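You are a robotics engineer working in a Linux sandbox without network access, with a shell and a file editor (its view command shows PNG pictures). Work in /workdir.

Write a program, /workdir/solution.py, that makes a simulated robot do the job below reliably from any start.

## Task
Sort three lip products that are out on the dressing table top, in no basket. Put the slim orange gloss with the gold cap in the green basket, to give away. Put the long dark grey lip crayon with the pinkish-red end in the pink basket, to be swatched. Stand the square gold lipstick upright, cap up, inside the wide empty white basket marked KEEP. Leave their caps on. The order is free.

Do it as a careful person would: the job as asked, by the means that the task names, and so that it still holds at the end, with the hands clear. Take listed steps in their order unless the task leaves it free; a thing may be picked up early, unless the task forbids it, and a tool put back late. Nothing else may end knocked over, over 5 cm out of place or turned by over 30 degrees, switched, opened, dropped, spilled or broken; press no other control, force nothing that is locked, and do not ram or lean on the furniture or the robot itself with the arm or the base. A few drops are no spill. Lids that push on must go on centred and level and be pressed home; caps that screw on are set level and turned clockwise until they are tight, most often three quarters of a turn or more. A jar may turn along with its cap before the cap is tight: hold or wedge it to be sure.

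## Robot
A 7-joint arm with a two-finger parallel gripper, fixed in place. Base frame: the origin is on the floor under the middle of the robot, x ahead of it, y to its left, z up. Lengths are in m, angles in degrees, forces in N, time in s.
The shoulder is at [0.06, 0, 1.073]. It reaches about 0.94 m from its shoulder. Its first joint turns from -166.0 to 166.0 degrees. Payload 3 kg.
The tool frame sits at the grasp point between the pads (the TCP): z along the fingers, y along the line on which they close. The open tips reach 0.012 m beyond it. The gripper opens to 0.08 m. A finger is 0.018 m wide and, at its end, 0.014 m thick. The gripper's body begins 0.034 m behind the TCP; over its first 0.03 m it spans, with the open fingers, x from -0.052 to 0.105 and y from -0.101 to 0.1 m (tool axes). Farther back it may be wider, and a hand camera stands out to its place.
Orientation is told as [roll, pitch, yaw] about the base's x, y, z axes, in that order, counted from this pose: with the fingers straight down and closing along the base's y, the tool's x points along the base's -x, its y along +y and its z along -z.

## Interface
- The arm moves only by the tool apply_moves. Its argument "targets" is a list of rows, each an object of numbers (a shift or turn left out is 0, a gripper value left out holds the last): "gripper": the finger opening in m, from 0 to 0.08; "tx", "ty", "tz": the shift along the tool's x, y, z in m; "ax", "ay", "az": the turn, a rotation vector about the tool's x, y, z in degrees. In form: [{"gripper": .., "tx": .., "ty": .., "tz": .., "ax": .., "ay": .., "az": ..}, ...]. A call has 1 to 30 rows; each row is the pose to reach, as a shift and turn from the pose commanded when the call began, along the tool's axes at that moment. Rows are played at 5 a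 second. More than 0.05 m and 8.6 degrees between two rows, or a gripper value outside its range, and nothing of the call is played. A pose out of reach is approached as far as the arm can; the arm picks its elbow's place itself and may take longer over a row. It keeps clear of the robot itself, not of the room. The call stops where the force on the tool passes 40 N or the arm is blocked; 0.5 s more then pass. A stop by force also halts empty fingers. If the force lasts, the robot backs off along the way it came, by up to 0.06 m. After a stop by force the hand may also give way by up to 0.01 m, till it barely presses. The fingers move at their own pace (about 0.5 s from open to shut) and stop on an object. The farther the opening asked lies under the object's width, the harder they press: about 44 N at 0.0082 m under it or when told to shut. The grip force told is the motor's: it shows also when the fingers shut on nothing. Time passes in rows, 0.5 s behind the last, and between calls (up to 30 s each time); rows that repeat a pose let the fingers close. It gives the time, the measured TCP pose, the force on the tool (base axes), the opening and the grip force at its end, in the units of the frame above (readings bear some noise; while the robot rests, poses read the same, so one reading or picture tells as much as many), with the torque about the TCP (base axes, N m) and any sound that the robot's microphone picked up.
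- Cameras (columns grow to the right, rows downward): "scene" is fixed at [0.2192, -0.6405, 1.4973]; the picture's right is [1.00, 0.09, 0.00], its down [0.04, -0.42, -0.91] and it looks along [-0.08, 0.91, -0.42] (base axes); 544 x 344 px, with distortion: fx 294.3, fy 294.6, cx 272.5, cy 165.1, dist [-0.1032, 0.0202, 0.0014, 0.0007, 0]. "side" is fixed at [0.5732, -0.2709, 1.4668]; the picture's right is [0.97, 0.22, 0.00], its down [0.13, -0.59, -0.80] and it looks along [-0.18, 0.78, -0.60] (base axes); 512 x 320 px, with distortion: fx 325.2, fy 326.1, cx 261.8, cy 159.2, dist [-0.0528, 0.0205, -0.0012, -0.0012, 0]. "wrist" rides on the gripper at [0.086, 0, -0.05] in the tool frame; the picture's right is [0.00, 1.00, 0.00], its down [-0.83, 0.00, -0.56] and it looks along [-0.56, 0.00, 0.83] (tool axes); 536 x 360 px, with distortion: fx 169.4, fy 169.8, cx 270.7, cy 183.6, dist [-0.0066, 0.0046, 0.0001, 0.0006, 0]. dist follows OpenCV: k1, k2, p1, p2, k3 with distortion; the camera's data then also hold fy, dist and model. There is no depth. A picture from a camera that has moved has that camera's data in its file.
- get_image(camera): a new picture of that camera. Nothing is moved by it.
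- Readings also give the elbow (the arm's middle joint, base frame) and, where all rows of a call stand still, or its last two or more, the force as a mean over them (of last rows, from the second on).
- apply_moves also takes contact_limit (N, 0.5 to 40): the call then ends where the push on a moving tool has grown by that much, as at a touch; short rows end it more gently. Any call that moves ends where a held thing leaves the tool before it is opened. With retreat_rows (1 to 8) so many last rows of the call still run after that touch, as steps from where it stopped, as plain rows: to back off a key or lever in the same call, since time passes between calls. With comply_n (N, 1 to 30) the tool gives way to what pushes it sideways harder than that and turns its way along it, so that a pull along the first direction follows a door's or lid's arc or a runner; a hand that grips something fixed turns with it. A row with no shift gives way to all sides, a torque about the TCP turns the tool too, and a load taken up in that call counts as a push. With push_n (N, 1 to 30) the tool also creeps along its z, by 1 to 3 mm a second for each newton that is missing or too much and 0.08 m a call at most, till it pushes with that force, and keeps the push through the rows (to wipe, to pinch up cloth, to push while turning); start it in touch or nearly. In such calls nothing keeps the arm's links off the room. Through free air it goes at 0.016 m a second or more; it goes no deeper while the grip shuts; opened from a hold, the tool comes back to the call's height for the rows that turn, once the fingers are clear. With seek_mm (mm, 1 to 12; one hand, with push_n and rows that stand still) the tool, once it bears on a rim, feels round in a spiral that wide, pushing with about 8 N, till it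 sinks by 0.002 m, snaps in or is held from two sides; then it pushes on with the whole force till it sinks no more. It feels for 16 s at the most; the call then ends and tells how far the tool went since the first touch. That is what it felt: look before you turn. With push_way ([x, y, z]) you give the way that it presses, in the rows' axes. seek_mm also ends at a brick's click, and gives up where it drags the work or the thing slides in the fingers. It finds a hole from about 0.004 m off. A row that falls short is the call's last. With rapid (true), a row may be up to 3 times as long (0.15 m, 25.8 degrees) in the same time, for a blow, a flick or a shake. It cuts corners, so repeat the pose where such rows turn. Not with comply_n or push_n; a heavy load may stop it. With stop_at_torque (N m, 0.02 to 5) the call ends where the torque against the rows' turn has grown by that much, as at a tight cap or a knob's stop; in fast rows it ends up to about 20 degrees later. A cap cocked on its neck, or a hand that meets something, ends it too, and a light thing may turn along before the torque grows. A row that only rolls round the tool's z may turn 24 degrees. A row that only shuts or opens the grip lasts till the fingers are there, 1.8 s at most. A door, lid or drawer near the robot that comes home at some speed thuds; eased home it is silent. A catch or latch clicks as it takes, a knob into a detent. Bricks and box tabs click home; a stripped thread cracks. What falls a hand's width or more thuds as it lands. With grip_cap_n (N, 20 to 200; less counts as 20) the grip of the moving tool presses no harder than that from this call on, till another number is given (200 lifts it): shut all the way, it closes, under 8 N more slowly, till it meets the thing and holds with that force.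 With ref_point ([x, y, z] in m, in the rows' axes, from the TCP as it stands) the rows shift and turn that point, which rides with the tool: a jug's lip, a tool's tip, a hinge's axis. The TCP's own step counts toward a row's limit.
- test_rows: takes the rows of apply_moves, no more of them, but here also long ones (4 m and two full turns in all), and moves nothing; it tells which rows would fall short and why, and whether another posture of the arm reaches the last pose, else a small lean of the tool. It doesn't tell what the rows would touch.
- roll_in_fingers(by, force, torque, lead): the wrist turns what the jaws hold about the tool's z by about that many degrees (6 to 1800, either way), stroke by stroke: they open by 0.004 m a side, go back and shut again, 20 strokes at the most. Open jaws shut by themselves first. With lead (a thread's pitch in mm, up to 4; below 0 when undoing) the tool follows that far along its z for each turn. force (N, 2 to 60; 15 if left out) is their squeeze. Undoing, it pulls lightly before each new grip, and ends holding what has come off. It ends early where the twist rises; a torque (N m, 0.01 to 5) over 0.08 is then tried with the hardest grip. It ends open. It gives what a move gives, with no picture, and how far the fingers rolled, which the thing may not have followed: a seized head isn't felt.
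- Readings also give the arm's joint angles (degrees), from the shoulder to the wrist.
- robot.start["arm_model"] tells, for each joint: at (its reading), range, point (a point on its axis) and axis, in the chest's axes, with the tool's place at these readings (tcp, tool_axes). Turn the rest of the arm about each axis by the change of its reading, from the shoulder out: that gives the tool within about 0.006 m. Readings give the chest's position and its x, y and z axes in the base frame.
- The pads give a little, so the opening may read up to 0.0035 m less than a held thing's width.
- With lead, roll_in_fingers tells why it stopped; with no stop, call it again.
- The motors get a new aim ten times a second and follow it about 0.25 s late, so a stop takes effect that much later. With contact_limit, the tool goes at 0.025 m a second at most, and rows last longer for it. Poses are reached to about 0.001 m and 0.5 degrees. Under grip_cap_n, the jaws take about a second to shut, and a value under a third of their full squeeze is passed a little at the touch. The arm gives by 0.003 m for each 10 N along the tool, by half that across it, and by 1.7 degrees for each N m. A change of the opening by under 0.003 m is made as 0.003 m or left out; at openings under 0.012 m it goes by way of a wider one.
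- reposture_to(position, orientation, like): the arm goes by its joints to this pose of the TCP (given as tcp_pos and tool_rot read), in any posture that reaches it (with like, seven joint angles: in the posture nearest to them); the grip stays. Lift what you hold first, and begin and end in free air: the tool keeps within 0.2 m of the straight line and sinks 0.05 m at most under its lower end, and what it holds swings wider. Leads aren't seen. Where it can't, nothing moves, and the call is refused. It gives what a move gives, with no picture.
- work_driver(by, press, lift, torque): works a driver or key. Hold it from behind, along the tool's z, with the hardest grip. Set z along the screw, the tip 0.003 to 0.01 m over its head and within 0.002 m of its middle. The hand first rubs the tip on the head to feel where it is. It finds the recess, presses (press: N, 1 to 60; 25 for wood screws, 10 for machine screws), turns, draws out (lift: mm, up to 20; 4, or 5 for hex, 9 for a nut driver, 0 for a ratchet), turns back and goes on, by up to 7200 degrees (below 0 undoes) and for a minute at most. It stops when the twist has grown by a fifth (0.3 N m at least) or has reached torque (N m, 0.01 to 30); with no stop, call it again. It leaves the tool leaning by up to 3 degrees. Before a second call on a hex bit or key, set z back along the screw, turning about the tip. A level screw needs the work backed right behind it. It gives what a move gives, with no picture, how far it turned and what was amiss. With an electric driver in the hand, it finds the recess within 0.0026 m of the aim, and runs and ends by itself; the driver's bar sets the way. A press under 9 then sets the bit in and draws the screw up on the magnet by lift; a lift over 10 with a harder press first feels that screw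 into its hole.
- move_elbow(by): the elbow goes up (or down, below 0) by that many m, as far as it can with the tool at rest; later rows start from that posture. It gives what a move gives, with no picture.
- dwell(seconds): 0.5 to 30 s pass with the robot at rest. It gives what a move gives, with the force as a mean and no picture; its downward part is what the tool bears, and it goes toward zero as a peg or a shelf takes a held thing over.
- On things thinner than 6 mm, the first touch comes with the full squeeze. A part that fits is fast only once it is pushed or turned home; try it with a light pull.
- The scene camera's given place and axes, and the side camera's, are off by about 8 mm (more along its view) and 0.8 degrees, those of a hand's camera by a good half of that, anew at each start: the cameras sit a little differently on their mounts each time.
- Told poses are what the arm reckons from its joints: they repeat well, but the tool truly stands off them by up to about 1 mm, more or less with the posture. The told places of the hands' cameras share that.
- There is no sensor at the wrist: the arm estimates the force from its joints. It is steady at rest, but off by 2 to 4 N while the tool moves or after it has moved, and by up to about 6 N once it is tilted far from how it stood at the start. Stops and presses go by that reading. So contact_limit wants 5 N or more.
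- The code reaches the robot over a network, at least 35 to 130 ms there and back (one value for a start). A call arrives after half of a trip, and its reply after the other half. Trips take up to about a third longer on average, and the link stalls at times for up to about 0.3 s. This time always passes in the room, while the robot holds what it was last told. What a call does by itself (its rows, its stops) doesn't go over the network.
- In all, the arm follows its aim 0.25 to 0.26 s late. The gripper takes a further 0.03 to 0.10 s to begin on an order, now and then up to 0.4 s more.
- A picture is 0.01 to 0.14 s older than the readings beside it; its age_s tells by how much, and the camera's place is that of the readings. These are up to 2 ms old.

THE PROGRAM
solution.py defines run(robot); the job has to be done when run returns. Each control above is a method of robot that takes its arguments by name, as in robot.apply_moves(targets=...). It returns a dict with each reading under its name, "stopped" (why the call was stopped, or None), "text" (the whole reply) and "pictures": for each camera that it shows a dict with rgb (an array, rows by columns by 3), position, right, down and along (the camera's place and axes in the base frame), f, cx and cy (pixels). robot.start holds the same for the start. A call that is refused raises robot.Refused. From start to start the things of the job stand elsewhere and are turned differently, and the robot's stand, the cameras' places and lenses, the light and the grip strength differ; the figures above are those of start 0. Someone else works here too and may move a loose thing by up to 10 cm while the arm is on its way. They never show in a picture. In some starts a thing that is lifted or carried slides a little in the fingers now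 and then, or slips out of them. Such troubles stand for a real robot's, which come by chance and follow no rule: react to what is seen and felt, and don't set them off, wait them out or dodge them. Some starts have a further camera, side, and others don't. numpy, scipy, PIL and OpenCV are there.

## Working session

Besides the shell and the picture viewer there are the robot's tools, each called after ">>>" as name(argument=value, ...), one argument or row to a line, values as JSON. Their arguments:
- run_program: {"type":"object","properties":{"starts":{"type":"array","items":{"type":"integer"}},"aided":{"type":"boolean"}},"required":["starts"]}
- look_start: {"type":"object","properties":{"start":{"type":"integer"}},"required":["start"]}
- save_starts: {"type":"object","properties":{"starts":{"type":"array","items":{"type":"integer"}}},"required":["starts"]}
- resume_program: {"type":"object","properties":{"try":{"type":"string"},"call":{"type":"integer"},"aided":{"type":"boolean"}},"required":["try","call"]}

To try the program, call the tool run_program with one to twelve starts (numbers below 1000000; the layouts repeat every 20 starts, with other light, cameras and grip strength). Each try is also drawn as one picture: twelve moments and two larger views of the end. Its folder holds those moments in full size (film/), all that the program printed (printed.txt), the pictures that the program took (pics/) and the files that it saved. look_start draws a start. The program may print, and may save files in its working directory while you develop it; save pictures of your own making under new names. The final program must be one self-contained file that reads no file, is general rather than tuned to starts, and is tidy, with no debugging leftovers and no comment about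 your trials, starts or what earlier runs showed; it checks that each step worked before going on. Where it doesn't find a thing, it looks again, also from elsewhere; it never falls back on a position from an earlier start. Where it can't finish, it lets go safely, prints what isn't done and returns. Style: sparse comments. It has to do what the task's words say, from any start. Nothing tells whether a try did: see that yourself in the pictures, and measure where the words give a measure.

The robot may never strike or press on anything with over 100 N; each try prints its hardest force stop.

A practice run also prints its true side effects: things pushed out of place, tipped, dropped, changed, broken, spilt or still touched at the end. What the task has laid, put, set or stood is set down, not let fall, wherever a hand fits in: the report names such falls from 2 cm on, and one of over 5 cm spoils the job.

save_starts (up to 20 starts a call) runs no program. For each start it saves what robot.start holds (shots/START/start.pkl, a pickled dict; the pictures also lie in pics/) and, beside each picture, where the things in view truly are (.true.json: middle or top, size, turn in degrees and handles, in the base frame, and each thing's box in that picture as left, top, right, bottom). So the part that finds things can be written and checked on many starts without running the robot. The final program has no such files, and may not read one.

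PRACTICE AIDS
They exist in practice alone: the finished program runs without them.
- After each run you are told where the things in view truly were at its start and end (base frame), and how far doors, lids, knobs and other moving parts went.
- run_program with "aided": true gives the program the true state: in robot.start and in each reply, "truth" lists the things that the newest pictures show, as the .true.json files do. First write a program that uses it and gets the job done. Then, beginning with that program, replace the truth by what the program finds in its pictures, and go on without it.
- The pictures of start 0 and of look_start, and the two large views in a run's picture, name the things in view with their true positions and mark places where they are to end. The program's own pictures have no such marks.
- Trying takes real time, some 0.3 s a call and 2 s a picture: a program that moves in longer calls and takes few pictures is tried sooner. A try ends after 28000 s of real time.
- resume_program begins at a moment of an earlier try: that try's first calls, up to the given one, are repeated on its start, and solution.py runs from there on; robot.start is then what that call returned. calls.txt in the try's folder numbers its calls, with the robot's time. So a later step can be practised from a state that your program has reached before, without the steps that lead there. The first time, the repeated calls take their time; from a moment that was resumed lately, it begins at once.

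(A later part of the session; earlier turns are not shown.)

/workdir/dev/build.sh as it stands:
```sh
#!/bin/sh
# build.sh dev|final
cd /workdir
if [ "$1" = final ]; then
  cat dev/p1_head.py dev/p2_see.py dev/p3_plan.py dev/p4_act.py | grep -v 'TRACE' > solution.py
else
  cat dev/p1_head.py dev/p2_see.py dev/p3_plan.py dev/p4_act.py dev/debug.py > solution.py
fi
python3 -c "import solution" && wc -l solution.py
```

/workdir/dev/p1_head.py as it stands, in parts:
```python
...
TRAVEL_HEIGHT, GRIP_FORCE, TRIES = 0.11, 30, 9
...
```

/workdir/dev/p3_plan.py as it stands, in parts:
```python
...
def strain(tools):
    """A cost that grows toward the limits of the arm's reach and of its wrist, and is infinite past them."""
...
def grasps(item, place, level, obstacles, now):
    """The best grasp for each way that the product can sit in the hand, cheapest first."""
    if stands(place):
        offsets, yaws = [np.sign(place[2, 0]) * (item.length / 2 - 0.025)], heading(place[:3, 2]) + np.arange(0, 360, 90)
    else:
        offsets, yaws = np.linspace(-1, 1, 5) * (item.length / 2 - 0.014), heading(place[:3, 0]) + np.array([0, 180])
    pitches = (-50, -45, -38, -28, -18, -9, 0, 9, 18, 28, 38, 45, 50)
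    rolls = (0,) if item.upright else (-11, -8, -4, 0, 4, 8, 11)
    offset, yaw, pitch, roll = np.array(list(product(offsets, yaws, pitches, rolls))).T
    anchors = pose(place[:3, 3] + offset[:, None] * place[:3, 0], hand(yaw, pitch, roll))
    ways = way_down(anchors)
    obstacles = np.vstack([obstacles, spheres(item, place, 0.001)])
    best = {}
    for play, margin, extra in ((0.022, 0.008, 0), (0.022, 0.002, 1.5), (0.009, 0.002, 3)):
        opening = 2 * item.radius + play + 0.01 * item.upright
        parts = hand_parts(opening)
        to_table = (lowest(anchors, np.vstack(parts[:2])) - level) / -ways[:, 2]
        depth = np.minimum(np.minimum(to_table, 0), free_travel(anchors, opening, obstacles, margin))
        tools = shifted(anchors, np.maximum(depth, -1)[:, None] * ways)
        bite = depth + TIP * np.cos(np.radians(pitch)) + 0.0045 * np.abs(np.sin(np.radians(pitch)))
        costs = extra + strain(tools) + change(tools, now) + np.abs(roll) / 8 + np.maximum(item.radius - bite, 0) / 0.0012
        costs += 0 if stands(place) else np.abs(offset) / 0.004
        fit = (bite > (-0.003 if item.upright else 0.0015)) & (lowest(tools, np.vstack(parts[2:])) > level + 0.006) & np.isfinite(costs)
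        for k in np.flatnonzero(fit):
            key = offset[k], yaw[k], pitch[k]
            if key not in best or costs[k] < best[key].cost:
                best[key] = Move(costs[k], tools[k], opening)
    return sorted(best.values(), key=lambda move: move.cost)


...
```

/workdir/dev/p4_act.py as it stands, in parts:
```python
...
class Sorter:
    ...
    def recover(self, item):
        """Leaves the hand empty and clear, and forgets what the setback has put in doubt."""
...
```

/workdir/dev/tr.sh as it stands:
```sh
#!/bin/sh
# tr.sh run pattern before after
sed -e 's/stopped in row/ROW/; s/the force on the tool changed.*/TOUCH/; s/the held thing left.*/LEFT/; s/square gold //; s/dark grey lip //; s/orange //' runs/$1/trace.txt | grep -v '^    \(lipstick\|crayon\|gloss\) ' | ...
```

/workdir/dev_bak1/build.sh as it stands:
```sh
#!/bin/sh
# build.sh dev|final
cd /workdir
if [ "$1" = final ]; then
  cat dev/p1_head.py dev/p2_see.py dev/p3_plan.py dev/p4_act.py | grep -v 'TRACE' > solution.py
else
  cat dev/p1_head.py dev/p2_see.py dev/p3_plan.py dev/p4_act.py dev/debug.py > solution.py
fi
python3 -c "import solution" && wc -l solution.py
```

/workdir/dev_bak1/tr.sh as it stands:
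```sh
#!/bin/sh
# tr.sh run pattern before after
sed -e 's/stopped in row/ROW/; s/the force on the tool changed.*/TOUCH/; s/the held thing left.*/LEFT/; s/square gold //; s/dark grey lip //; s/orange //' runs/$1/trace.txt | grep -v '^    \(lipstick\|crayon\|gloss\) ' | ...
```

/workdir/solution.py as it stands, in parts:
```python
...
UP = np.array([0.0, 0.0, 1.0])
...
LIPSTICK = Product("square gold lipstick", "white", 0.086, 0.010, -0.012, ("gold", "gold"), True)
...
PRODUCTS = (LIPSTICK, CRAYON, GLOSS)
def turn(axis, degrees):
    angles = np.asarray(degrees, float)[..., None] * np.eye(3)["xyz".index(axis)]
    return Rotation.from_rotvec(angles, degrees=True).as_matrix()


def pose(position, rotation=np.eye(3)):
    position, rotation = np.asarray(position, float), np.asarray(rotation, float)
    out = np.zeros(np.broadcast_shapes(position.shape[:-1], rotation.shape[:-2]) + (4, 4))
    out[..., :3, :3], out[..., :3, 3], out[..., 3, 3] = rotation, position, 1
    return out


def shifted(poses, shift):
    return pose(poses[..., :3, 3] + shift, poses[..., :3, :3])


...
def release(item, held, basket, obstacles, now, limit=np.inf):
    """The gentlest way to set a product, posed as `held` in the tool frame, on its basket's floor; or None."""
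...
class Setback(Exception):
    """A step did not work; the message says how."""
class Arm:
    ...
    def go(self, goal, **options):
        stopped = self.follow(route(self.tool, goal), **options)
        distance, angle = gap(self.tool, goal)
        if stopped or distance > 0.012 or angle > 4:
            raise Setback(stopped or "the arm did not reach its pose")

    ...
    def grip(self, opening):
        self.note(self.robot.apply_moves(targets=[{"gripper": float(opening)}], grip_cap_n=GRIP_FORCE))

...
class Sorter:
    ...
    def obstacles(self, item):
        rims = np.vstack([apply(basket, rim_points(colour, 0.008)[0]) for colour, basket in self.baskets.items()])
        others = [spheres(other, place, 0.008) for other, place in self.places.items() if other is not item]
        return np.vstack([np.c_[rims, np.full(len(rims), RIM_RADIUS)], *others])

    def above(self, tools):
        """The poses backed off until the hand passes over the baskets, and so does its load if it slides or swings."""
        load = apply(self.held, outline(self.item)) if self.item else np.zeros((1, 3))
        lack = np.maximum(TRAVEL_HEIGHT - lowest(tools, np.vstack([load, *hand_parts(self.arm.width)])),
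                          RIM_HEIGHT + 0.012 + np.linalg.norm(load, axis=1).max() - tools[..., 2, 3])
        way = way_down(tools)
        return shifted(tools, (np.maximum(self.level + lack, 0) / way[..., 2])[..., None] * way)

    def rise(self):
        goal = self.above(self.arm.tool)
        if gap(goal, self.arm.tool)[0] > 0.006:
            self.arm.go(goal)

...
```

```bash
cd /workdir; python3 - <<'E'
def sub(s, a, b):
    assert s.count(a) == 1, (s.count(a), a)
    return s.replace(a, b)
s = open('dev/p3_plan.py').read()
s = sub(s, "np.abs(roll) / 8 + np.maximum(item.radius - bite, 0) / 0.0012", "np.abs(roll) / 8 + (np.maximum(0.0075 - bite, 0) / 0.0016) ** 2")
s = sub(s, "np.abs(offset) / 0.004", "(offset / 0.011) ** 2")
open('dev/p3_plan.py', 'w').write(s)
E
python3 dev/tplan.py | grep -v lipstick | cut -c1-200
```

```text
 0 crayon   G 7.1 tw -20 p -18 r   0 z0.7647 o0.036 s-0.024 | R 13.3 tw  27 p -12 r   0 z0.7861 fall 0.0170 slope  -6 at [-0.041  0.   ] 1.0s
 0 gloss    G 2.0 tw -29 p -18 r   0 z0.7647 o0.037 s-0.000 | R 9.8 tw  -8 p   0 r   0 z0.7836 fall 0.0173 slope -18 at [0. 0.] 3.7s
 1 crayon   G 1.5 tw -18 p  -9 r   0 z0.7638 o0.036 s-0.000 | R 11.2 tw 129 p   6 r   0 z0.7845 fall 0.0190 slope -15 at [0.028 0.   ] 1.5s
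 1 gloss    G 8.3 tw -28 p -18 r   0 z0.7660 o0.037 s-0.018 | R 7.0 tw   3 p  -3 r   0 z0.7848 fall 0.0125 slope -15 at [ 0. -0.] 1.7s
 2 crayon   G 1.5 tw -10 p   9 r   0 z0.7638 o0.036 s-0.000 | R 10.8 tw  69 p  -6 r   0 z0.7845 fall 0.0190 slope  15 at [ 0.028 -0.   ] 1.0s
 2 gloss    G 2.1 tw -20 p  18 r   0 z0.7647 o0.037 s 0.000 | R 9.9 tw 115 p   0 r   0 z0.7836 fall 0.0173 slope  18 at [ 0. -0.] 3.1s
 3 crayon   G 1.5 tw -19 p  -9 r   0 z0.7638 o0.036 s-0.000 | R 11.3 tw  92 p   6 r   0 z0.7845 fall 0.0190 slope -15 at [-0.028  0.   ] 1.5s
 3 gloss    G 5.3 tw -30 p  -9 r   0 z0.7638 o0.037 s-0.018 | R 8.5 tw 102 p   9 r   0 z0.7857 fall 0.0149 slope -18 at [-0.018  0.   ] 1.2s
 4 crayon   G 1.5 tw -15 p   9 r   0 z0.7638 o0.036 s 0.000 | R 10.8 tw  43 p  -6 r   0 z0.7845 fall 0.0190 slope  15 at [-0.028  0.   ] 1.2s
 4 gloss    G 2.0 tw -26 p  18 r   0 z0.7647 o0.037 s 0.000 | R 9.7 tw  21 p   0 r   0 z0.7836 fall 0.0173 slope  18 at [ 0. -0.] 1.6s
 5 crayon   G 1.5 tw -19 p   9 r   0 z0.7638 o0.036 s 0.000 | R 10.8 tw  43 p  -6 r   0 z0.7845 fall 0.0190 slope  15 at [-0.028  0.   ] 1.1s
 5 gloss    G 2.0 tw -29 p -18 r   0 z0.7647 o0.037 s-0.000 | R 10.0 tw -27 p   0 r   0 z0.7836 fall 0.0173 slope -18 at [ 0. -0.] 3.1s
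 6 crayon   G 1.5 tw -17 p   9 r   0 z0.7638 o0.036 s 0.000 | R 10.8 tw  33 p  -6 r   0 z0.7845 fall 0.0190 slope  15 at [-0.028  0.   ] 1.3s
 6 gloss    G 2.0 tw -28 p -18 r   0 z0.7647 o0.037 s-0.000 | R 9.8 tw  -6 p   0 r   0 z0.7836 fall 0.0173 slope -18 at [-0.  0.] 3.1s
 7 crayon   G 1.5 tw -17 p  -9 r   0 z0.7638 o0.036 s-0.000 | R 11.1 tw 113 p   6 r   0 z0.7845 fall 0.0190 slope -15 at [-0.028 -0.   ] 2.1s
 7 gloss    G 2.0 tw -28 p -18 r   0 z0.7647 o0.037 s-0.000 | R 9.9 tw -17 p   0 r   0 z0.7836 fall 0.0173 slope -18 at [0. 0.] 3.4s
 8 crayon   G 1.5 tw -14 p   9 r   0 z0.7638 o0.036 s 0.000 | R 11.9 tw  28 p  -6 r   0 z0.7847 fall 0.0191 slope  15 at [-0.042  0.   ] 0.7s
 8 gloss    G 1.9 tw -24 p -18 r   0 z0.7647 o0.037 s-0.000 | R 9.9 tw 111 p   0 r   0 z0.7836 fall 0.0173 slope -18 at [-0.  0.] 2.9s
 9 crayon   G 1.5 tw -10 p  -9 r   0 z0.7638 o0.036 s-0.000 | R 11.1 tw  93 p   6 r   0 z0.7845 fall 0.0190 slope -15 at [-0.028 -0.   ] 1.7s
 9 gloss    G 1.9 tw -20 p -18 r   0 z0.7647 o0.037 s 0.000 | R 9.6 tw  47 p   0 r   0 z0.7836 fall 0.0173 slope -18 at [0. 0.] 1.7s
10 crayon   G 7.1 tw -19 p -18 r   0 z0.7647 o0.036 s-0.024 | R 23.5 tw  99 p   3 r -13 z0.7958 fall 0.0216 slope -20 at [-0.042  0.005] 0.9s
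10 gloss    G 2.0 tw -28 p -18 r   0 z0.7647 o0.037 s 0.000 | R 9.7 tw  36 p   0 r   0 z0.7836 fall 0.0173 slope -18 at [ 0.018 -0.   ] 1.3s
11 crayon   G 1.5 tw -10 p   9 r   0 z0.7638 o0.036 s 0.000 | R 10.8 tw  34 p  -6 r   0 z0.7845 fall 0.0190 slope  15 at [0.028 0.   ] 0.9s
11 gloss    G 1.9 tw -20 p -18 r   0 z0.7647 o0.037 s 0.000 | R 9.7 tw  16 p   0 r   0 z0.7836 fall 0.0173 slope -18 at [0. 0.] 2.0s
12 crayon   G 1.5 tw -10 p   9 r   0 z0.7638 o0.036 s-0.000 | R 11.6 tw  32 p  -6 r   0 z0.7847 fall 0.0191 slope  15 at [-0.041  0.   ] 0.8s
12 gloss    G 1.9 tw -20 p -18 r   0 z0.7647 o0.037 s 0.000 | R 10.0 tw 121 p   0 r   0 z0.7836 fall 0.0173 slope -18 at [-0.  0.] 3.6s
13 crayon   G 7.1 tw -20 p -18 r   0 z0.7647 o0.036 s-0.024 | R 13.2 tw  38 p -12 r   0 z0.7861 fall 0.0170 slope  -6 at [-0.041  0.   ] 0.9s
13 gloss    G 2.0 tw -29 p -18 r   0 z0.7647 o0.037 s-0.000 | R 9.7 tw  70 p   0 r   0 z0.7836 fall 0.0173 slope -18 at [-0. -0.] 2.9s
14 crayon   G 7.1 tw -22 p -18 r   0 z0.7647 o0.036 s-0.024 | R 17.7 tw  93 p   0 r -11 z0.7932 fall 0.0199 slope -18 at [ 0.028 -0.005] 1.3s
14 gloss    G 2.0 tw -31 p  18 r   0 z0.7647 o0.037 s 0.000 | R 9.7 tw  30 p   0 r   0 z0.7836 fall 0.0173 slope  18 at [0. 0.] 1.8s
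15 crayon   G 1.5 tw -17 p  -9 r   0 z0.7638 o0.036 s-0.000 | R 10.8 tw  68 p   6 r   0 z0.7845 fall 0.0190 slope -15 at [-0.028  0.   ] 1.4s
15 gloss    G 11.0 tw -27 p  18 r   4 z0.7669 o0.037 s 0.018 | R 6.9 tw  50 p   3 r   0 z0.7858 fall 0.0126 slope  15 at [0. 0.] 1.1s
16 crayon   G 1.5 tw -17 p   9 r   0 z0.7638 o0.036 s-0.000 | R 10.9 tw   4 p  -6 r   0 z0.7845 fall 0.0190 slope  15 at [-0.028 -0.   ] 1.2s
16 gloss    G 2.0 tw -28 p -18 r   0 z0.7647 o0.037 s-0.000 | R 9.8 tw  93 p   0 r   0 z0.7836 fall 0.0173 slope -18 at [0. 0.] 3.9s
17 crayon   G 1.5 tw -12 p   9 r   0 z0.7638 o0.036 s 0.000 | R 10.8 tw  20 p  -6 r   0 z0.7845 fall 0.0190 slope  15 at [0.028 0.   ] 1.2s
17 gloss    G 1.9 tw -23 p -18 r   0 z0.7647 o0.037 s-0.000 | R 9.7 tw  61 p   0 r   0 z0.7836 fall 0.0173 slope -18 at [0. 0.] 2.2s
18 crayon   G 1.5 tw -11 p  -9 r   0 z0.7638 o0.036 s-0.000 | R 11.1 tw -28 p   6 r   0 z0.7845 fall 0.0190 slope -15 at [-0.028 -0.   ] 2.7s
18 gloss    G 17.4 tw -21 p  -0 r  11 z0.7672 o0.024 s 0.018 | R 8.1 tw  55 p -15 r   0 z0.7871 fall 0.0135 slope  15 at [0.053 0.   ] 1.0s
19 crayon   G 1.5 tw -11 p   9 r   0 z0.7638 o0.036 s 0.000 | R 10.8 tw  34 p  -6 r   0 z0.7845 fall 0.0190 slope  15 at [-0.028  0.   ] 1.6s
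19 gloss    G 1.9 tw -22 p -18 r   0 z0.7647 o0.037 s-0.000 | R 9.6 tw  46 p   0 r   0 z0.7836 fall 0.0173 slope -18 at [0. 0.] 3.3s
```

```bash
cd /workdir; dev/build.sh dev
```

```text
1027 solution.py
```

>>> run_program(
  starts=[47,49,41,50,58,38],
  aided=true,
)

```text
start 47: the program ran to its end; ended at 213 s after 96 calls; force stops 0; side effects: none; picture: runs/014_start47/film.png
truly, at the start (base frame, m): lip gloss middle [0.259, 0.583, 0.757], turned -47.0 degrees; lip crayon middle [0.345, 0.53, 0.757], turned -45.0 degrees; to swatch basket top [0.059, 0.727, 0.752], turned 25.0 degrees; square lipstick middle [0.389, 0.431, 0.765], turned -45.0 degrees; keep basket top [0.529, 0.6, 0.752], turned -45.0 degrees; to swatch basket middle [0.059, 0.727, 0.778], turned 25.0 degrees; lip gloss wand cap middle [0.274, 0.596, 0.757], turned -47.0 degrees; square lipstick cap middle [0.389, 0.431, 0.809], turned -45.0 degrees; lip crayon cap middle [0.373, 0.557, 0.757], turned -45.0 degrees
truly, at the end (base frame, m): lip gloss middle [0.607, 0.261, 0.76], turned -82.0 degrees; give away basket top [0.625, 0.264, 0.752], turned 8.0 degrees; lip crayon middle [0.041, 0.715, 0.76], turned 118.0 degrees; to swatch basket top [0.059, 0.726, 0.752], turned 26.0 degrees; square lipstick middle [0.53, 0.597, 0.768], turned -45.0 degrees; keep basket top [0.529, 0.6, 0.752], turned -45.0 degrees; square lipstick cap middle [0.53, 0.597, 0.811], turned -45.0 degrees; give away basket middle [0.625, 0.264, 0.778], turned 8.0 degrees; lip gloss wand cap middle [0.627, 0.264, 0.76], turned -82.0 degrees; keep basket middle [0.529, 0.6, 0.778], turned -45.0 degrees
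truly, parts that move: lipstick carton flap turns from 0 (shut) to 170 (open) degrees: -0 at the start, -0 to -0 on the way, -0 at the end; lipstick carton flap turns from 0 (shut) to 170 (open) degrees: -0 at the start, -0 to -0 on the way, -0 at the end; parcel scale tare button slides from 0 (shut) to 2 (open) mm: -0 at the start, -0 to -0 on the way, -0 at the end; cooler door turns from 0 (shut) to 115 (open) degrees: 0 at the start, 0 to 0 on the way, 0 at the end; right unit top drawer slides from 0 (shut) to 400 (open) mm: 0 at the start, 0 to 0 on the way, 0 at the end; make-up remover spray trigger turns from 0 (shut) to 20 (open) degrees: -0 at the start, -0 to -0 on the way, -0 at the end; lipstick carton flap turns from 0 (shut) to 170 (open) degrees: -0 at the start, -0 to -0 on the way, -0 at the end; lipstick twist barrel turns from 0 (shut) to 360 (open) degrees: -0 at the start, -0 to -0 on the way, -0 at the end
no setbacks  cpu 70

start 49: the program ran to its end; ended at 218 s after 95 calls; force stops 0; side effects: none; picture: runs/014_start49/film.png
truly, at the start (base frame, m): lip gloss middle [0.365, 0.618, 0.757], turned -47.0 degrees; give away basket top [0.747, 0.22, 0.752], turned 65.0 degrees; lip crayon middle [0.451, 0.565, 0.757], turned -45.0 degrees; to swatch basket top [0.149, 0.767, 0.752], turned -1.0 degrees; square lipstick middle [0.495, 0.467, 0.765], turned -45.0 degrees; keep basket top [0.674, 0.523, 0.752], turned 113.0 degrees; square lipstick cap middle [0.495, 0.467, 0.809], turned -45.0 degrees; lip gloss wand cap middle [0.38, 0.632, 0.757], turned -47.0 degrees; lip crayon cap middle [0.479, 0.593, 0.757], turned -45.0 degrees
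truly, at the end (base frame, m): lip gloss middle [0.739, 0.205, 0.76], turned -23.0 degrees; give away basket top [0.747, 0.22, 0.752], turned 65.0 degrees; lip crayon middle [0.128, 0.768, 0.76], turned 92.0 degrees; to swatch basket top [0.149, 0.767, 0.752], turned -1.0 degrees; square lipstick middle [0.656, 0.516, 0.768], turned -113.0 degrees; keep basket top [0.674, 0.523, 0.752], turned 113.0 degrees; square lipstick cap middle [0.656, 0.516, 0.811], turned -113.0 degrees; keep basket middle [0.674, 0.523, 0.778], turned 113.0 degrees
truly, parts that move: lipstick carton flap turns from 0 (shut) to 170 (open) degrees: -0 at the start, -0 to -0 on the way, -0 at the end; lipstick carton flap turns from 0 (shut) to 170 (open) degrees: -0 at the start, -0 to -0 on the way, -0 at the end; parcel scale tare button slides from 0 (shut) to 2 (open) mm: -0 at the start, -0 to -0 on the way, -0 at the end; cooler door turns from 0 (shut) to 115 (open) degrees: 0 at the start, 0 to 0 on the way, 0 at the end; lipstick carton flap turns from 0 (shut) to 170 (open) degrees: -0 at the start, -0 to -0 on the way, -0 at the end; lipstick twist barrel turns from 0 (shut) to 360 (open) degrees: -0 at the start, -0 to -0 on the way, -0 at the end; lipstick twist barrel turns from 0 (shut) to 360 (open) degrees: -0 at the start, -0 to -0 on the way, -0 at the end; lipstick twist barrel turns from 0 (shut) to 360 (open) degrees: -0 at the start, -0 to -0 on the way, -0 at the end
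no setbacks  cpu 64

start 41: the program ran to its end; ended at 285 s after 133 calls; force stops 0; side effects: none; picture: runs/014_start41/film.png
truly, at the start (base frame, m): lip gloss middle [0.294, 0.689, 0.757], turned -47.0 degrees; give away basket top [0.635, 0.413, 0.752], turned -141.0 degrees; lip crayon middle [0.381, 0.636, 0.757], turned -45.0 degrees; to swatch basket top [0.167, 0.774, 0.752], turned -147.0 degrees; square lipstick middle [0.424, 0.538, 0.765], turned -45.0 degrees; keep basket top [0.564, 0.706, 0.752], turned -45.0 degrees; square lipstick cap middle [0.424, 0.538, 0.809], turned -45.0 degrees; to swatch basket middle [0.167, 0.774, 0.778], turned -147.0 degrees; lip gloss wand cap middle [0.309, 0.703, 0.757], turned -47.0 degrees; lip crayon cap middle [0.408, 0.663, 0.757], turned -45.0 degrees
truly, at the end (base frame, m): lip gloss middle [0.609, 0.394, 0.76], turned -50.0 degrees; give away basket top [0.636, 0.415, 0.752], turned -141.0 degrees; lip crayon middle [0.155, 0.749, 0.76], turned -54.0 degrees; to swatch basket top [0.167, 0.773, 0.752], turned -147.0 degrees; square lipstick middle [0.554, 0.659, 0.768], turned -120.0 degrees; keep basket top [0.564, 0.706, 0.752], turned -45.0 degrees; give away basket middle [0.636, 0.415, 0.778], turned -141.0 degrees; lip gloss wand cap middle [0.624, 0.407, 0.76], turned -50.0 degrees; square lipstick cap middle [0.554, 0.659, 0.811], turned -120.0 degrees
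truly, parts that move: lipstick carton flap turns from 0 (shut) to 170 (open) degrees: -0 at the start, -0 to -0 on the way, -0 at the end; lipstick carton flap turns from 0 (shut) to 170 (open) degrees: -0 at the start, -0 to -0 on the way, -0 at the end; parcel scale tare button slides from 0 (shut) to 2 (open) mm: -0 at the start, -0 to -0 on the way, -0 at the end; cooler door turns from 0 (shut) to 115 (open) degrees: 0 at the start, 0 to 0 on the way, 0 at the end; right unit top drawer slides from 0 (shut) to 400 (open) mm: 0 at the start, 0 to 0 on the way, 0 at the end; make-up remover spray trigger turns from 0 (shut) to 20 (open) degrees: -0 at the start, -0 to -0 on the way, -0 at the end; lipstick carton flap turns from 0 (shut) to 170 (open) degrees: -0 at the start, -0 to -0 on the way, -0 at the end; right unit second drawer slides from 0 (shut) to 400 (open) mm: 0 at the start, 0 to 0 on the way, 0 at the end
The orange gloss: stopped in row 4: the held thing left the tool; the commanded pose is now the measured one.  cpu 80

start 50: the program ran to its end; ended at 201 s after 95 calls; force stops 0; side effects: none; picture: runs/014_start50/film.png
truly, at the start (base frame, m): lip gloss middle [0.295, 0.689, 0.757], turned -47.0 degrees; give away basket top [0.721, 0.403, 0.752], turned -113.0 degrees; lip crayon middle [0.381, 0.636, 0.757], turned -45.0 degrees; to swatch basket top [0.071, 0.841, 0.752], turned 10.0 degrees; square lipstick middle [0.424, 0.537, 0.765], turned -45.0 degrees; keep basket top [0.564, 0.706, 0.752], turned -45.0 degrees; square lipstick cap middle [0.424, 0.537, 0.809], turned -45.0 degrees; give away basket middle [0.721, 0.403, 0.778], turned -113.0 degrees
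truly, at the end (base frame, m): lip gloss middle [0.706, 0.374, 0.76], turned -21.0 degrees; give away basket top [0.72, 0.403, 0.752], turned -113.0 degrees; lip crayon middle [0.026, 0.836, 0.76], turned -77.0 degrees; to swatch basket top [0.072, 0.838, 0.752], turned 11.0 degrees; square lipstick middle [0.554, 0.658, 0.768], turned -120.0 degrees; keep basket top [0.565, 0.706, 0.752], turned -45.0 degrees; square lipstick cap middle [0.554, 0.658, 0.811], turned -120.0 degrees; give away basket middle [0.72, 0.403, 0.778], turned -113.0 degrees; lip gloss wand cap middle [0.713, 0.393, 0.76], turned -21.0 degrees
truly, parts that move: cooler door turns from 0 (shut) to 115 (open) degrees: 0 at the start, 0 to 0 on the way, 0 at the end; right unit top drawer slides from 0 (shut) to 400 (open) mm: 0 at the start, 0 to 0 on the way, 0 at the end; parcel scale tare button slides from 0 (shut) to 2 (open) mm: -0 at the start, -0 to -0 on the way, -0 at the end; lipstick carton flap turns from 0 (shut) to 170 (open) degrees: -0 at the start, -0 to -0 on the way, -0 at the end; lipstick carton flap turns from 0 (shut) to 170 (open) degrees: -0 at the start, -0 to -0 on the way, -0 at the end; make-up remover spray trigger turns from 0 (shut) to 20 (open) degrees: -0 at the start, -0 to -0 on the way, -0 at the end; lipstick carton flap turns from 0 (shut) to 170 (open) degrees: -0 at the start, -0 to -0 on the way, -0 at the end; lipstick twist barrel turns from 0 (shut) to 360 (open) degrees: -0 at the start, -0 to -0 on the way, -0 at the end
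no setbacks  cpu 60

start 58: the program ran to its end; ended at 201 s after 95 calls; force stops 0; side effects: none; picture: runs/014_start58/film.png
truly, at the start (base frame, m): lip gloss middle [0.33, 0.583, 0.757], turned -47.0 degrees; give away basket top [0.802, 0.333, 0.752], turned -103.0 degrees; lip crayon middle [0.416, 0.53, 0.757], turned -45.0 degrees; to swatch basket top [0.237, 0.607, 0.752], turned -136.0 degrees; square lipstick middle [0.459, 0.432, 0.765], turned -45.0 degrees; keep basket top [0.599, 0.6, 0.752], turned -45.0 degrees; to swatch basket middle [0.237, 0.607, 0.778], turned -136.0 degrees; square lipstick cap middle [0.459, 0.432, 0.809], turned -45.0 degrees; lip gloss wand cap middle [0.345, 0.596, 0.757], turned -47.0 degrees; lip crayon cap middle [0.444, 0.557, 0.757], turned -45.0 degrees
truly, at the end (base frame, m): lip gloss middle [0.786, 0.272, 0.76], turned -15.0 degrees; give away basket top [0.802, 0.333, 0.752], turned -104.0 degrees; lip crayon middle [0.25, 0.625, 0.76], turned -42.0 degrees; to swatch basket top [0.237, 0.607, 0.752], turned -136.0 degrees; square lipstick middle [0.585, 0.584, 0.768], turned -89.0 degrees; keep basket top [0.6, 0.6, 0.752], turned -45.0 degrees; square lipstick cap middle [0.585, 0.584, 0.811], turned -89.0 degrees; to swatch basket middle [0.237, 0.607, 0.778], turned -136.0 degrees; keep basket middle [0.6, 0.6, 0.778], turned -45.0 degrees; lip crayon cap middle [0.276, 0.654, 0.76], turned -42.0 degrees
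truly, parts that move: lipstick carton flap turns from 0 (shut) to 170 (open) degrees: -0 at the start, -0 to -0 on the way, -0 at the end; lipstick carton flap turns from 0 (shut) to 170 (open) degrees: -0 at the start, -0 to -0 on the way, -0 at the end; parcel scale tare button slides from 0 (shut) to 2 (open) mm: -0 at the start, -0 to -0 on the way, -0 at the end; cooler door turns from 0 (shut) to 115 (open) degrees: 0 at the start, 0 to 0 on the way, 0 at the end; right unit top drawer slides from 0 (shut) to 400 (open) mm: 0 at the start, 0 to 0 on the way, 0 at the end; make-up remover spray trigger turns from 0 (shut) to 20 (open) degrees: -0 at the start, -0 to -0 on the way, -0 at the end; lipstick carton flap turns from 0 (shut) to 170 (open) degrees: -0 at the start, -0 to -0 on the way, -0 at the end; right unit second drawer slides from 0 (shut) to 400 (open) mm: 0 at the start, 0 to 0 on the way, 0 at the end
no setbacks  cpu 64

start 38: the program ran to its end; ended at 203 s after 96 calls; force stops 0; side effects: none; picture: runs/014_start38/film.png
truly, at the start (base frame, m): lip gloss middle [0.33, 0.583, 0.757], turned -47.0 degrees; give away basket top [0.802, 0.333, 0.752], turned -103.0 degrees; lip crayon middle [0.416, 0.53, 0.757], turned -45.0 degrees; to swatch basket top [0.237, 0.607, 0.752], turned -136.0 degrees; square lipstick middle [0.459, 0.432, 0.765], turned -45.0 degrees; keep basket top [0.599, 0.6, 0.752], turned -45.0 degrees; to swatch basket middle [0.237, 0.607, 0.778], turned -136.0 degrees; square lipstick cap middle [0.459, 0.432, 0.809], turned -45.0 degrees; lip gloss wand cap middle [0.345, 0.596, 0.757], turned -47.0 degrees
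truly, at the end (base frame, m): lip gloss middle [0.784, 0.267, 0.76], turned -12.0 degrees; give away basket top [0.802, 0.333, 0.752], turned -104.0 degrees; lip crayon middle [0.252, 0.62, 0.76], turned -47.0 degrees; to swatch basket top [0.237, 0.607, 0.752], turned -136.0 degrees; square lipstick middle [0.584, 0.586, 0.768], turned -90.0 degrees; keep basket top [0.6, 0.6, 0.752], turned -45.0 degrees; square lipstick cap middle [0.584, 0.586, 0.811], turned -90.0 degrees; to swatch basket middle [0.237, 0.607, 0.778], turned -136.0 degrees; keep basket middle [0.6, 0.6, 0.778], turned -45.0 degrees; lip crayon cap middle [0.281, 0.646, 0.76], turned -47.0 degrees
truly, parts that move: lipstick carton flap turns from 0 (shut) to 170 (open) degrees: -0 at the start, -0 to -0 on the way, -0 at the end; lipstick carton flap turns from 0 (shut) to 170 (open) degrees: -0 at the start, -0 to -0 on the way, -0 at the end; parcel scale tare button slides from 0 (shut) to 2 (open) mm: -0 at the start, -0 to -0 on the way, -0 at the end; cooler door turns from 0 (shut) to 115 (open) degrees: 0 at the start, 0 to 0 on the way, 0 at the end; right unit top drawer slides from 0 (shut) to 400 (open) mm: 0 at the start, 0 to 0 on the way, 0 at the end; make-up remover spray trigger turns from 0 (shut) to 20 (open) degrees: -0 at the start, -0 to -0 on the way, -0 at the end; lipstick carton flap turns from 0 (shut) to 170 (open) degrees: -0 at the start, -0 to -0 on the way, -0 at the end; right unit second drawer slides from 0 (shut) to 400 (open) mm: 0 at the start, 0 to 0 on the way, 0 at the end
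no setbacks  cpu 66
```

```bash
cd /workdir; python3 dev/inhand.py '014_*'; dev/tr.sh 014_start47 '>> deliver lip' 0 22; grep -h confirm runs/014_*/trace.txt | awk '{print $2, $3}' | sort -k1,1 -k2,2n | awk '{c[$1]++; if (c[$1]<=6) printf "%s:%s ", $1, $2}'
```

```text
014_start38 7 li [ 0.3 -0.7 -0. ] -0 | 11 cr [ 2.  -0.  -1.2] 0 | 15 gl [ 1.3  0.7 -0.5] -0
014_start41 7 li [ 7.3 -0.5 27.9] -2 | 8 li [-0.7 -0.2 -0.2] 1 | 12 cr [1.1 0.5 0.5] 0 | 19 gl [-0.2 -1.   1.8] 4
014_start47 7 li [ 1.2  0.1 -0.5] -0 | 11 cr [ 1.6 -0.1 -1. ] 0 | 15 gl [-1.1 -1.4  0.1] 0
014_start49 7 li [0.5 0.  1.5] 0 | 11 cr [ 1.7  0.6 -0.1] -0 | 15 gl [ 1.2 -1.   0.1] 0
014_start50 7 li [ 0.6  0.1 -0.2] 0 | 11 cr [ 0.8 -0.2  0.3] -0 | 15 gl [ 0.7 -1.   0.5] 0
014_start58 7 li [ 0.8 -0.6 -1.5] -0 | 11 cr [ 1.2 -0.  -0.4] 0 | 15 gl [-1.3  0.8 -0.4] 0
>> deliver lipstick
28 apply 4  t=73.3 [0.3884, 0.4316, 0.9195] [0.0, -0.3, 137.4] F [-1.2, -0.1, 1.6] w 0.0191  
29 apply 8  t=75.5 [0.5273, 0.6012, 0.9205] [0.1, -0.1, 135.3] F [-0.5, 0.0, -0.8] w 0.0191  
  TRUE square lipstick [0.528, 0.6, 0.876] -45.0 0
31 picture 7
    held 0.9 0.94 [ 0.0009 -0.4572  0.    ]
    confirm white 0.66 [0.0031 0.4743]
32 apply 1  t=78.3 [0.5285, 0.5976, 0.9206] [0.0, -0.2, 135.2] F [-0.5, -1.1, 0.9] w 0.0191  
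33 apply 4 8 t=82.5 [0.53, 0.5979, 0.8299] [-0.2, -0.5, 135.7] F [-1.6, -0.8, 2.1] w 0.0191  
34 apply 24 5 t=86.3 [0.529, 0.598, 0.8124] [0.1, -0.2, 135.2] F [-2.8, -0.1, 3.2] w 0.0191 ROW 16: TOUCH
35 apply 16 5 t=88.0 [0.5295, 0.5971, 0.8124] [0.1, -0.2, 135.7] F [-1.6, -0.5, 3.1] w 0.0191 ROW 6: TOUCH
>> let_go 
36 apply 1  t=89.0 [0.5294, 0.597, 0.8123] [0.1, -0.2, 135.7] F [-1.4, -0.4, 2.3] w 0.0502  
37 apply 2  t=89.9 [0.5296, 0.5966, 0.8721] [0.0, -0.2, 135.7] F [-1.5, -0.8, 0.3] w 0.0502  
>> relocate lipstick
38 apply 1  t=90.9 [0.5297, 0.5966, 0.8719] [0.1, -0.2, 135.7] F [-2.2, -0.6, 0.0] w 0.08  
39 apply 6  t=92.6 [0.5169, 0.5824, 0.9093] [-0.1, -0.4, 96.6] F [-0.4, 0.1, 0.2] w 0.08  
  TRUE square lipstick [0.53, 0.597, 0.768] -45.0 0
41 picture 8
42 apply 11  t=96.5 [0.5174, 0.5809, 0.9092] [0.0, 0.0, 21.5] F [-0.9, -0.3, 3.2] w 0.08  
44 picture 9
    seam [[0.004, 0.13], [0.017, 0.012]]
    seam [[0.017, 0.007], [0.009, 0.01]]
green:0.68 green:0.73 green:0.75 green:0.76 green:0.77 green:0.77 pink:0.74 pink:0.75 pink:0.77 pink:0.78 pink:0.79 pink:0.79 white:0.59 white:0.6 white:0.6 white:0.61 white:0.62 white:0.63 
```

View /workdir/runs/014_start50/film.png

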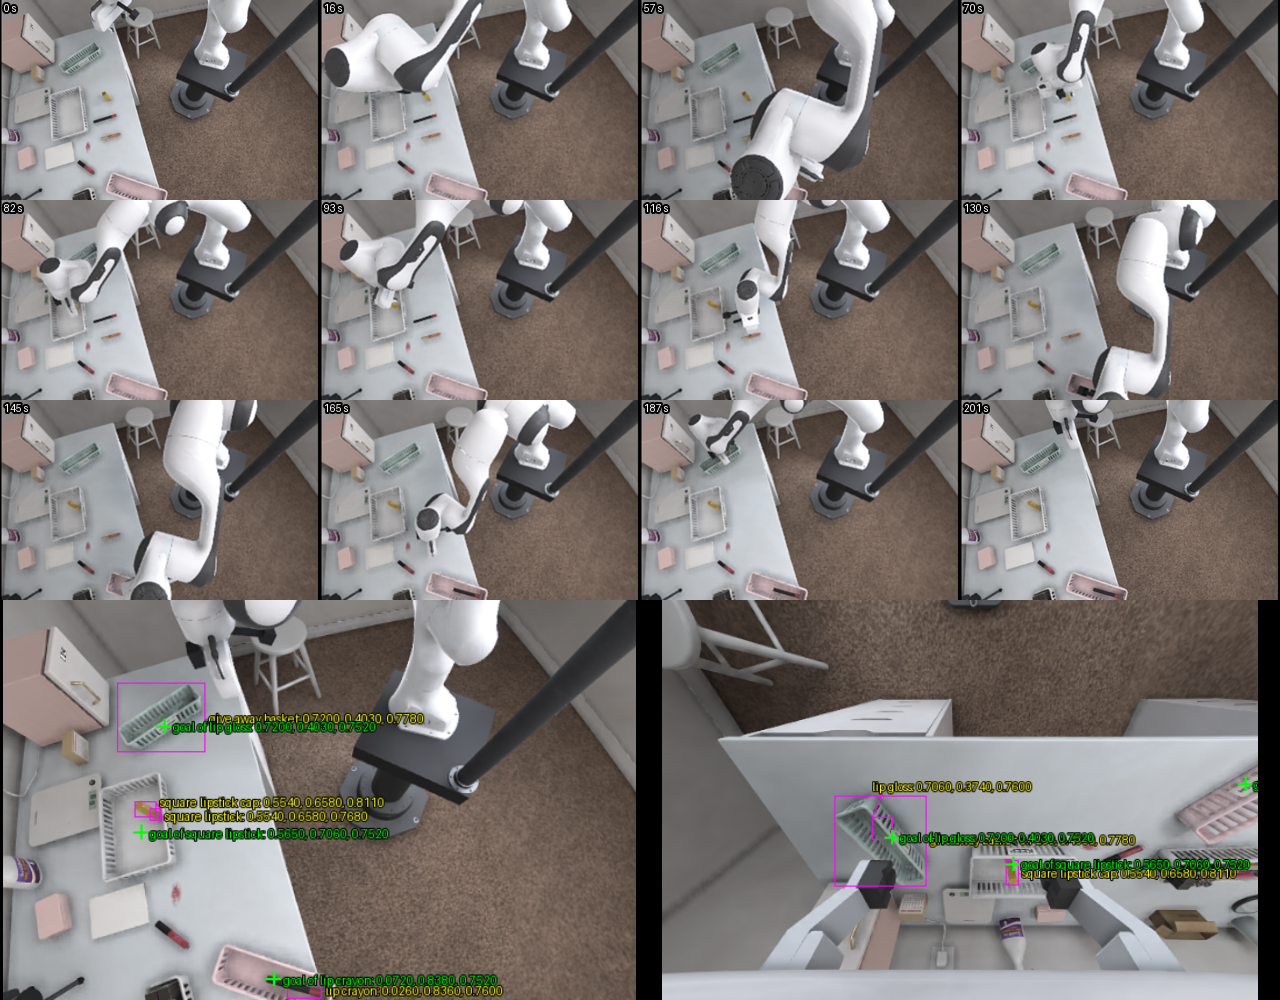

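```bash
cd /workdir; cat > dev/hook_drop.py <<'E'

# ---- practice hook: lets the lipstick go once in mid-carry
_deliver, _dropped = Sorter.deliver, set()
def _drop(self, item):
    if item is LIPSTICK and id(self) not in _dropped:
        _dropped.add(id(self))
        rng = np.random.default_rng(int(self.arm.robot.start['pictures']['wrist']['rgb'].sum()))
        move = release(item, self.held, self.baskets[item.basket], self.obstacles(item), self.arm.tool)
        self.rise()
        share = rng.choice([0.0, 0.0, 0.2, 1.0])
        spot = self.arm.tool[:3, 3] + share * (self.above(move.tool)[:3, 3] - self.arm.tool[:3, 3])
        lean = Rotation.from_rotvec(turn('z', rng.uniform(0, 360))[:, 0] * 17, degrees=True).as_matrix()
        self.arm.go(pose(spot - [0, 0, 0.0 if share else 0.05], lean @ self.arm.tool[:3, :3]))
        self.arm.grip(0.06); self.arm.go(shifted(self.arm.tool, 0.03 * UP)); self.arm.grip(0)
        raise Setback("TEST drop at %.1f" % share)
    return _deliver(self, item)
Sorter.deliver = _drop
PRODUCTS_ALL = PRODUCTS
_sort = Sorter.sort
def _only(self, item):
    if item is LIPSTICK: return _sort(self, item)
    self.done.add(item)
Sorter.sort = _only
E
cat > dev/sum.py <<'E'
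import sys, glob, re
for f in sorted(glob.glob('runs/%s/trace.txt' % sys.argv[1])):
    t = open(f).read().splitlines(); print('==', f.split('/')[1])
    for l in t:
        if l.startswith(('The ', 'Not', 'CRASH', '>> put', '>> surv')) or (len(sys.argv) > 2 and re.search(sys.argv[2], l)): print('  ', l[:150])
E
dev/build.sh dev; cat dev/hook_drop.py >> solution.py
```

```text
1027 solution.py
```

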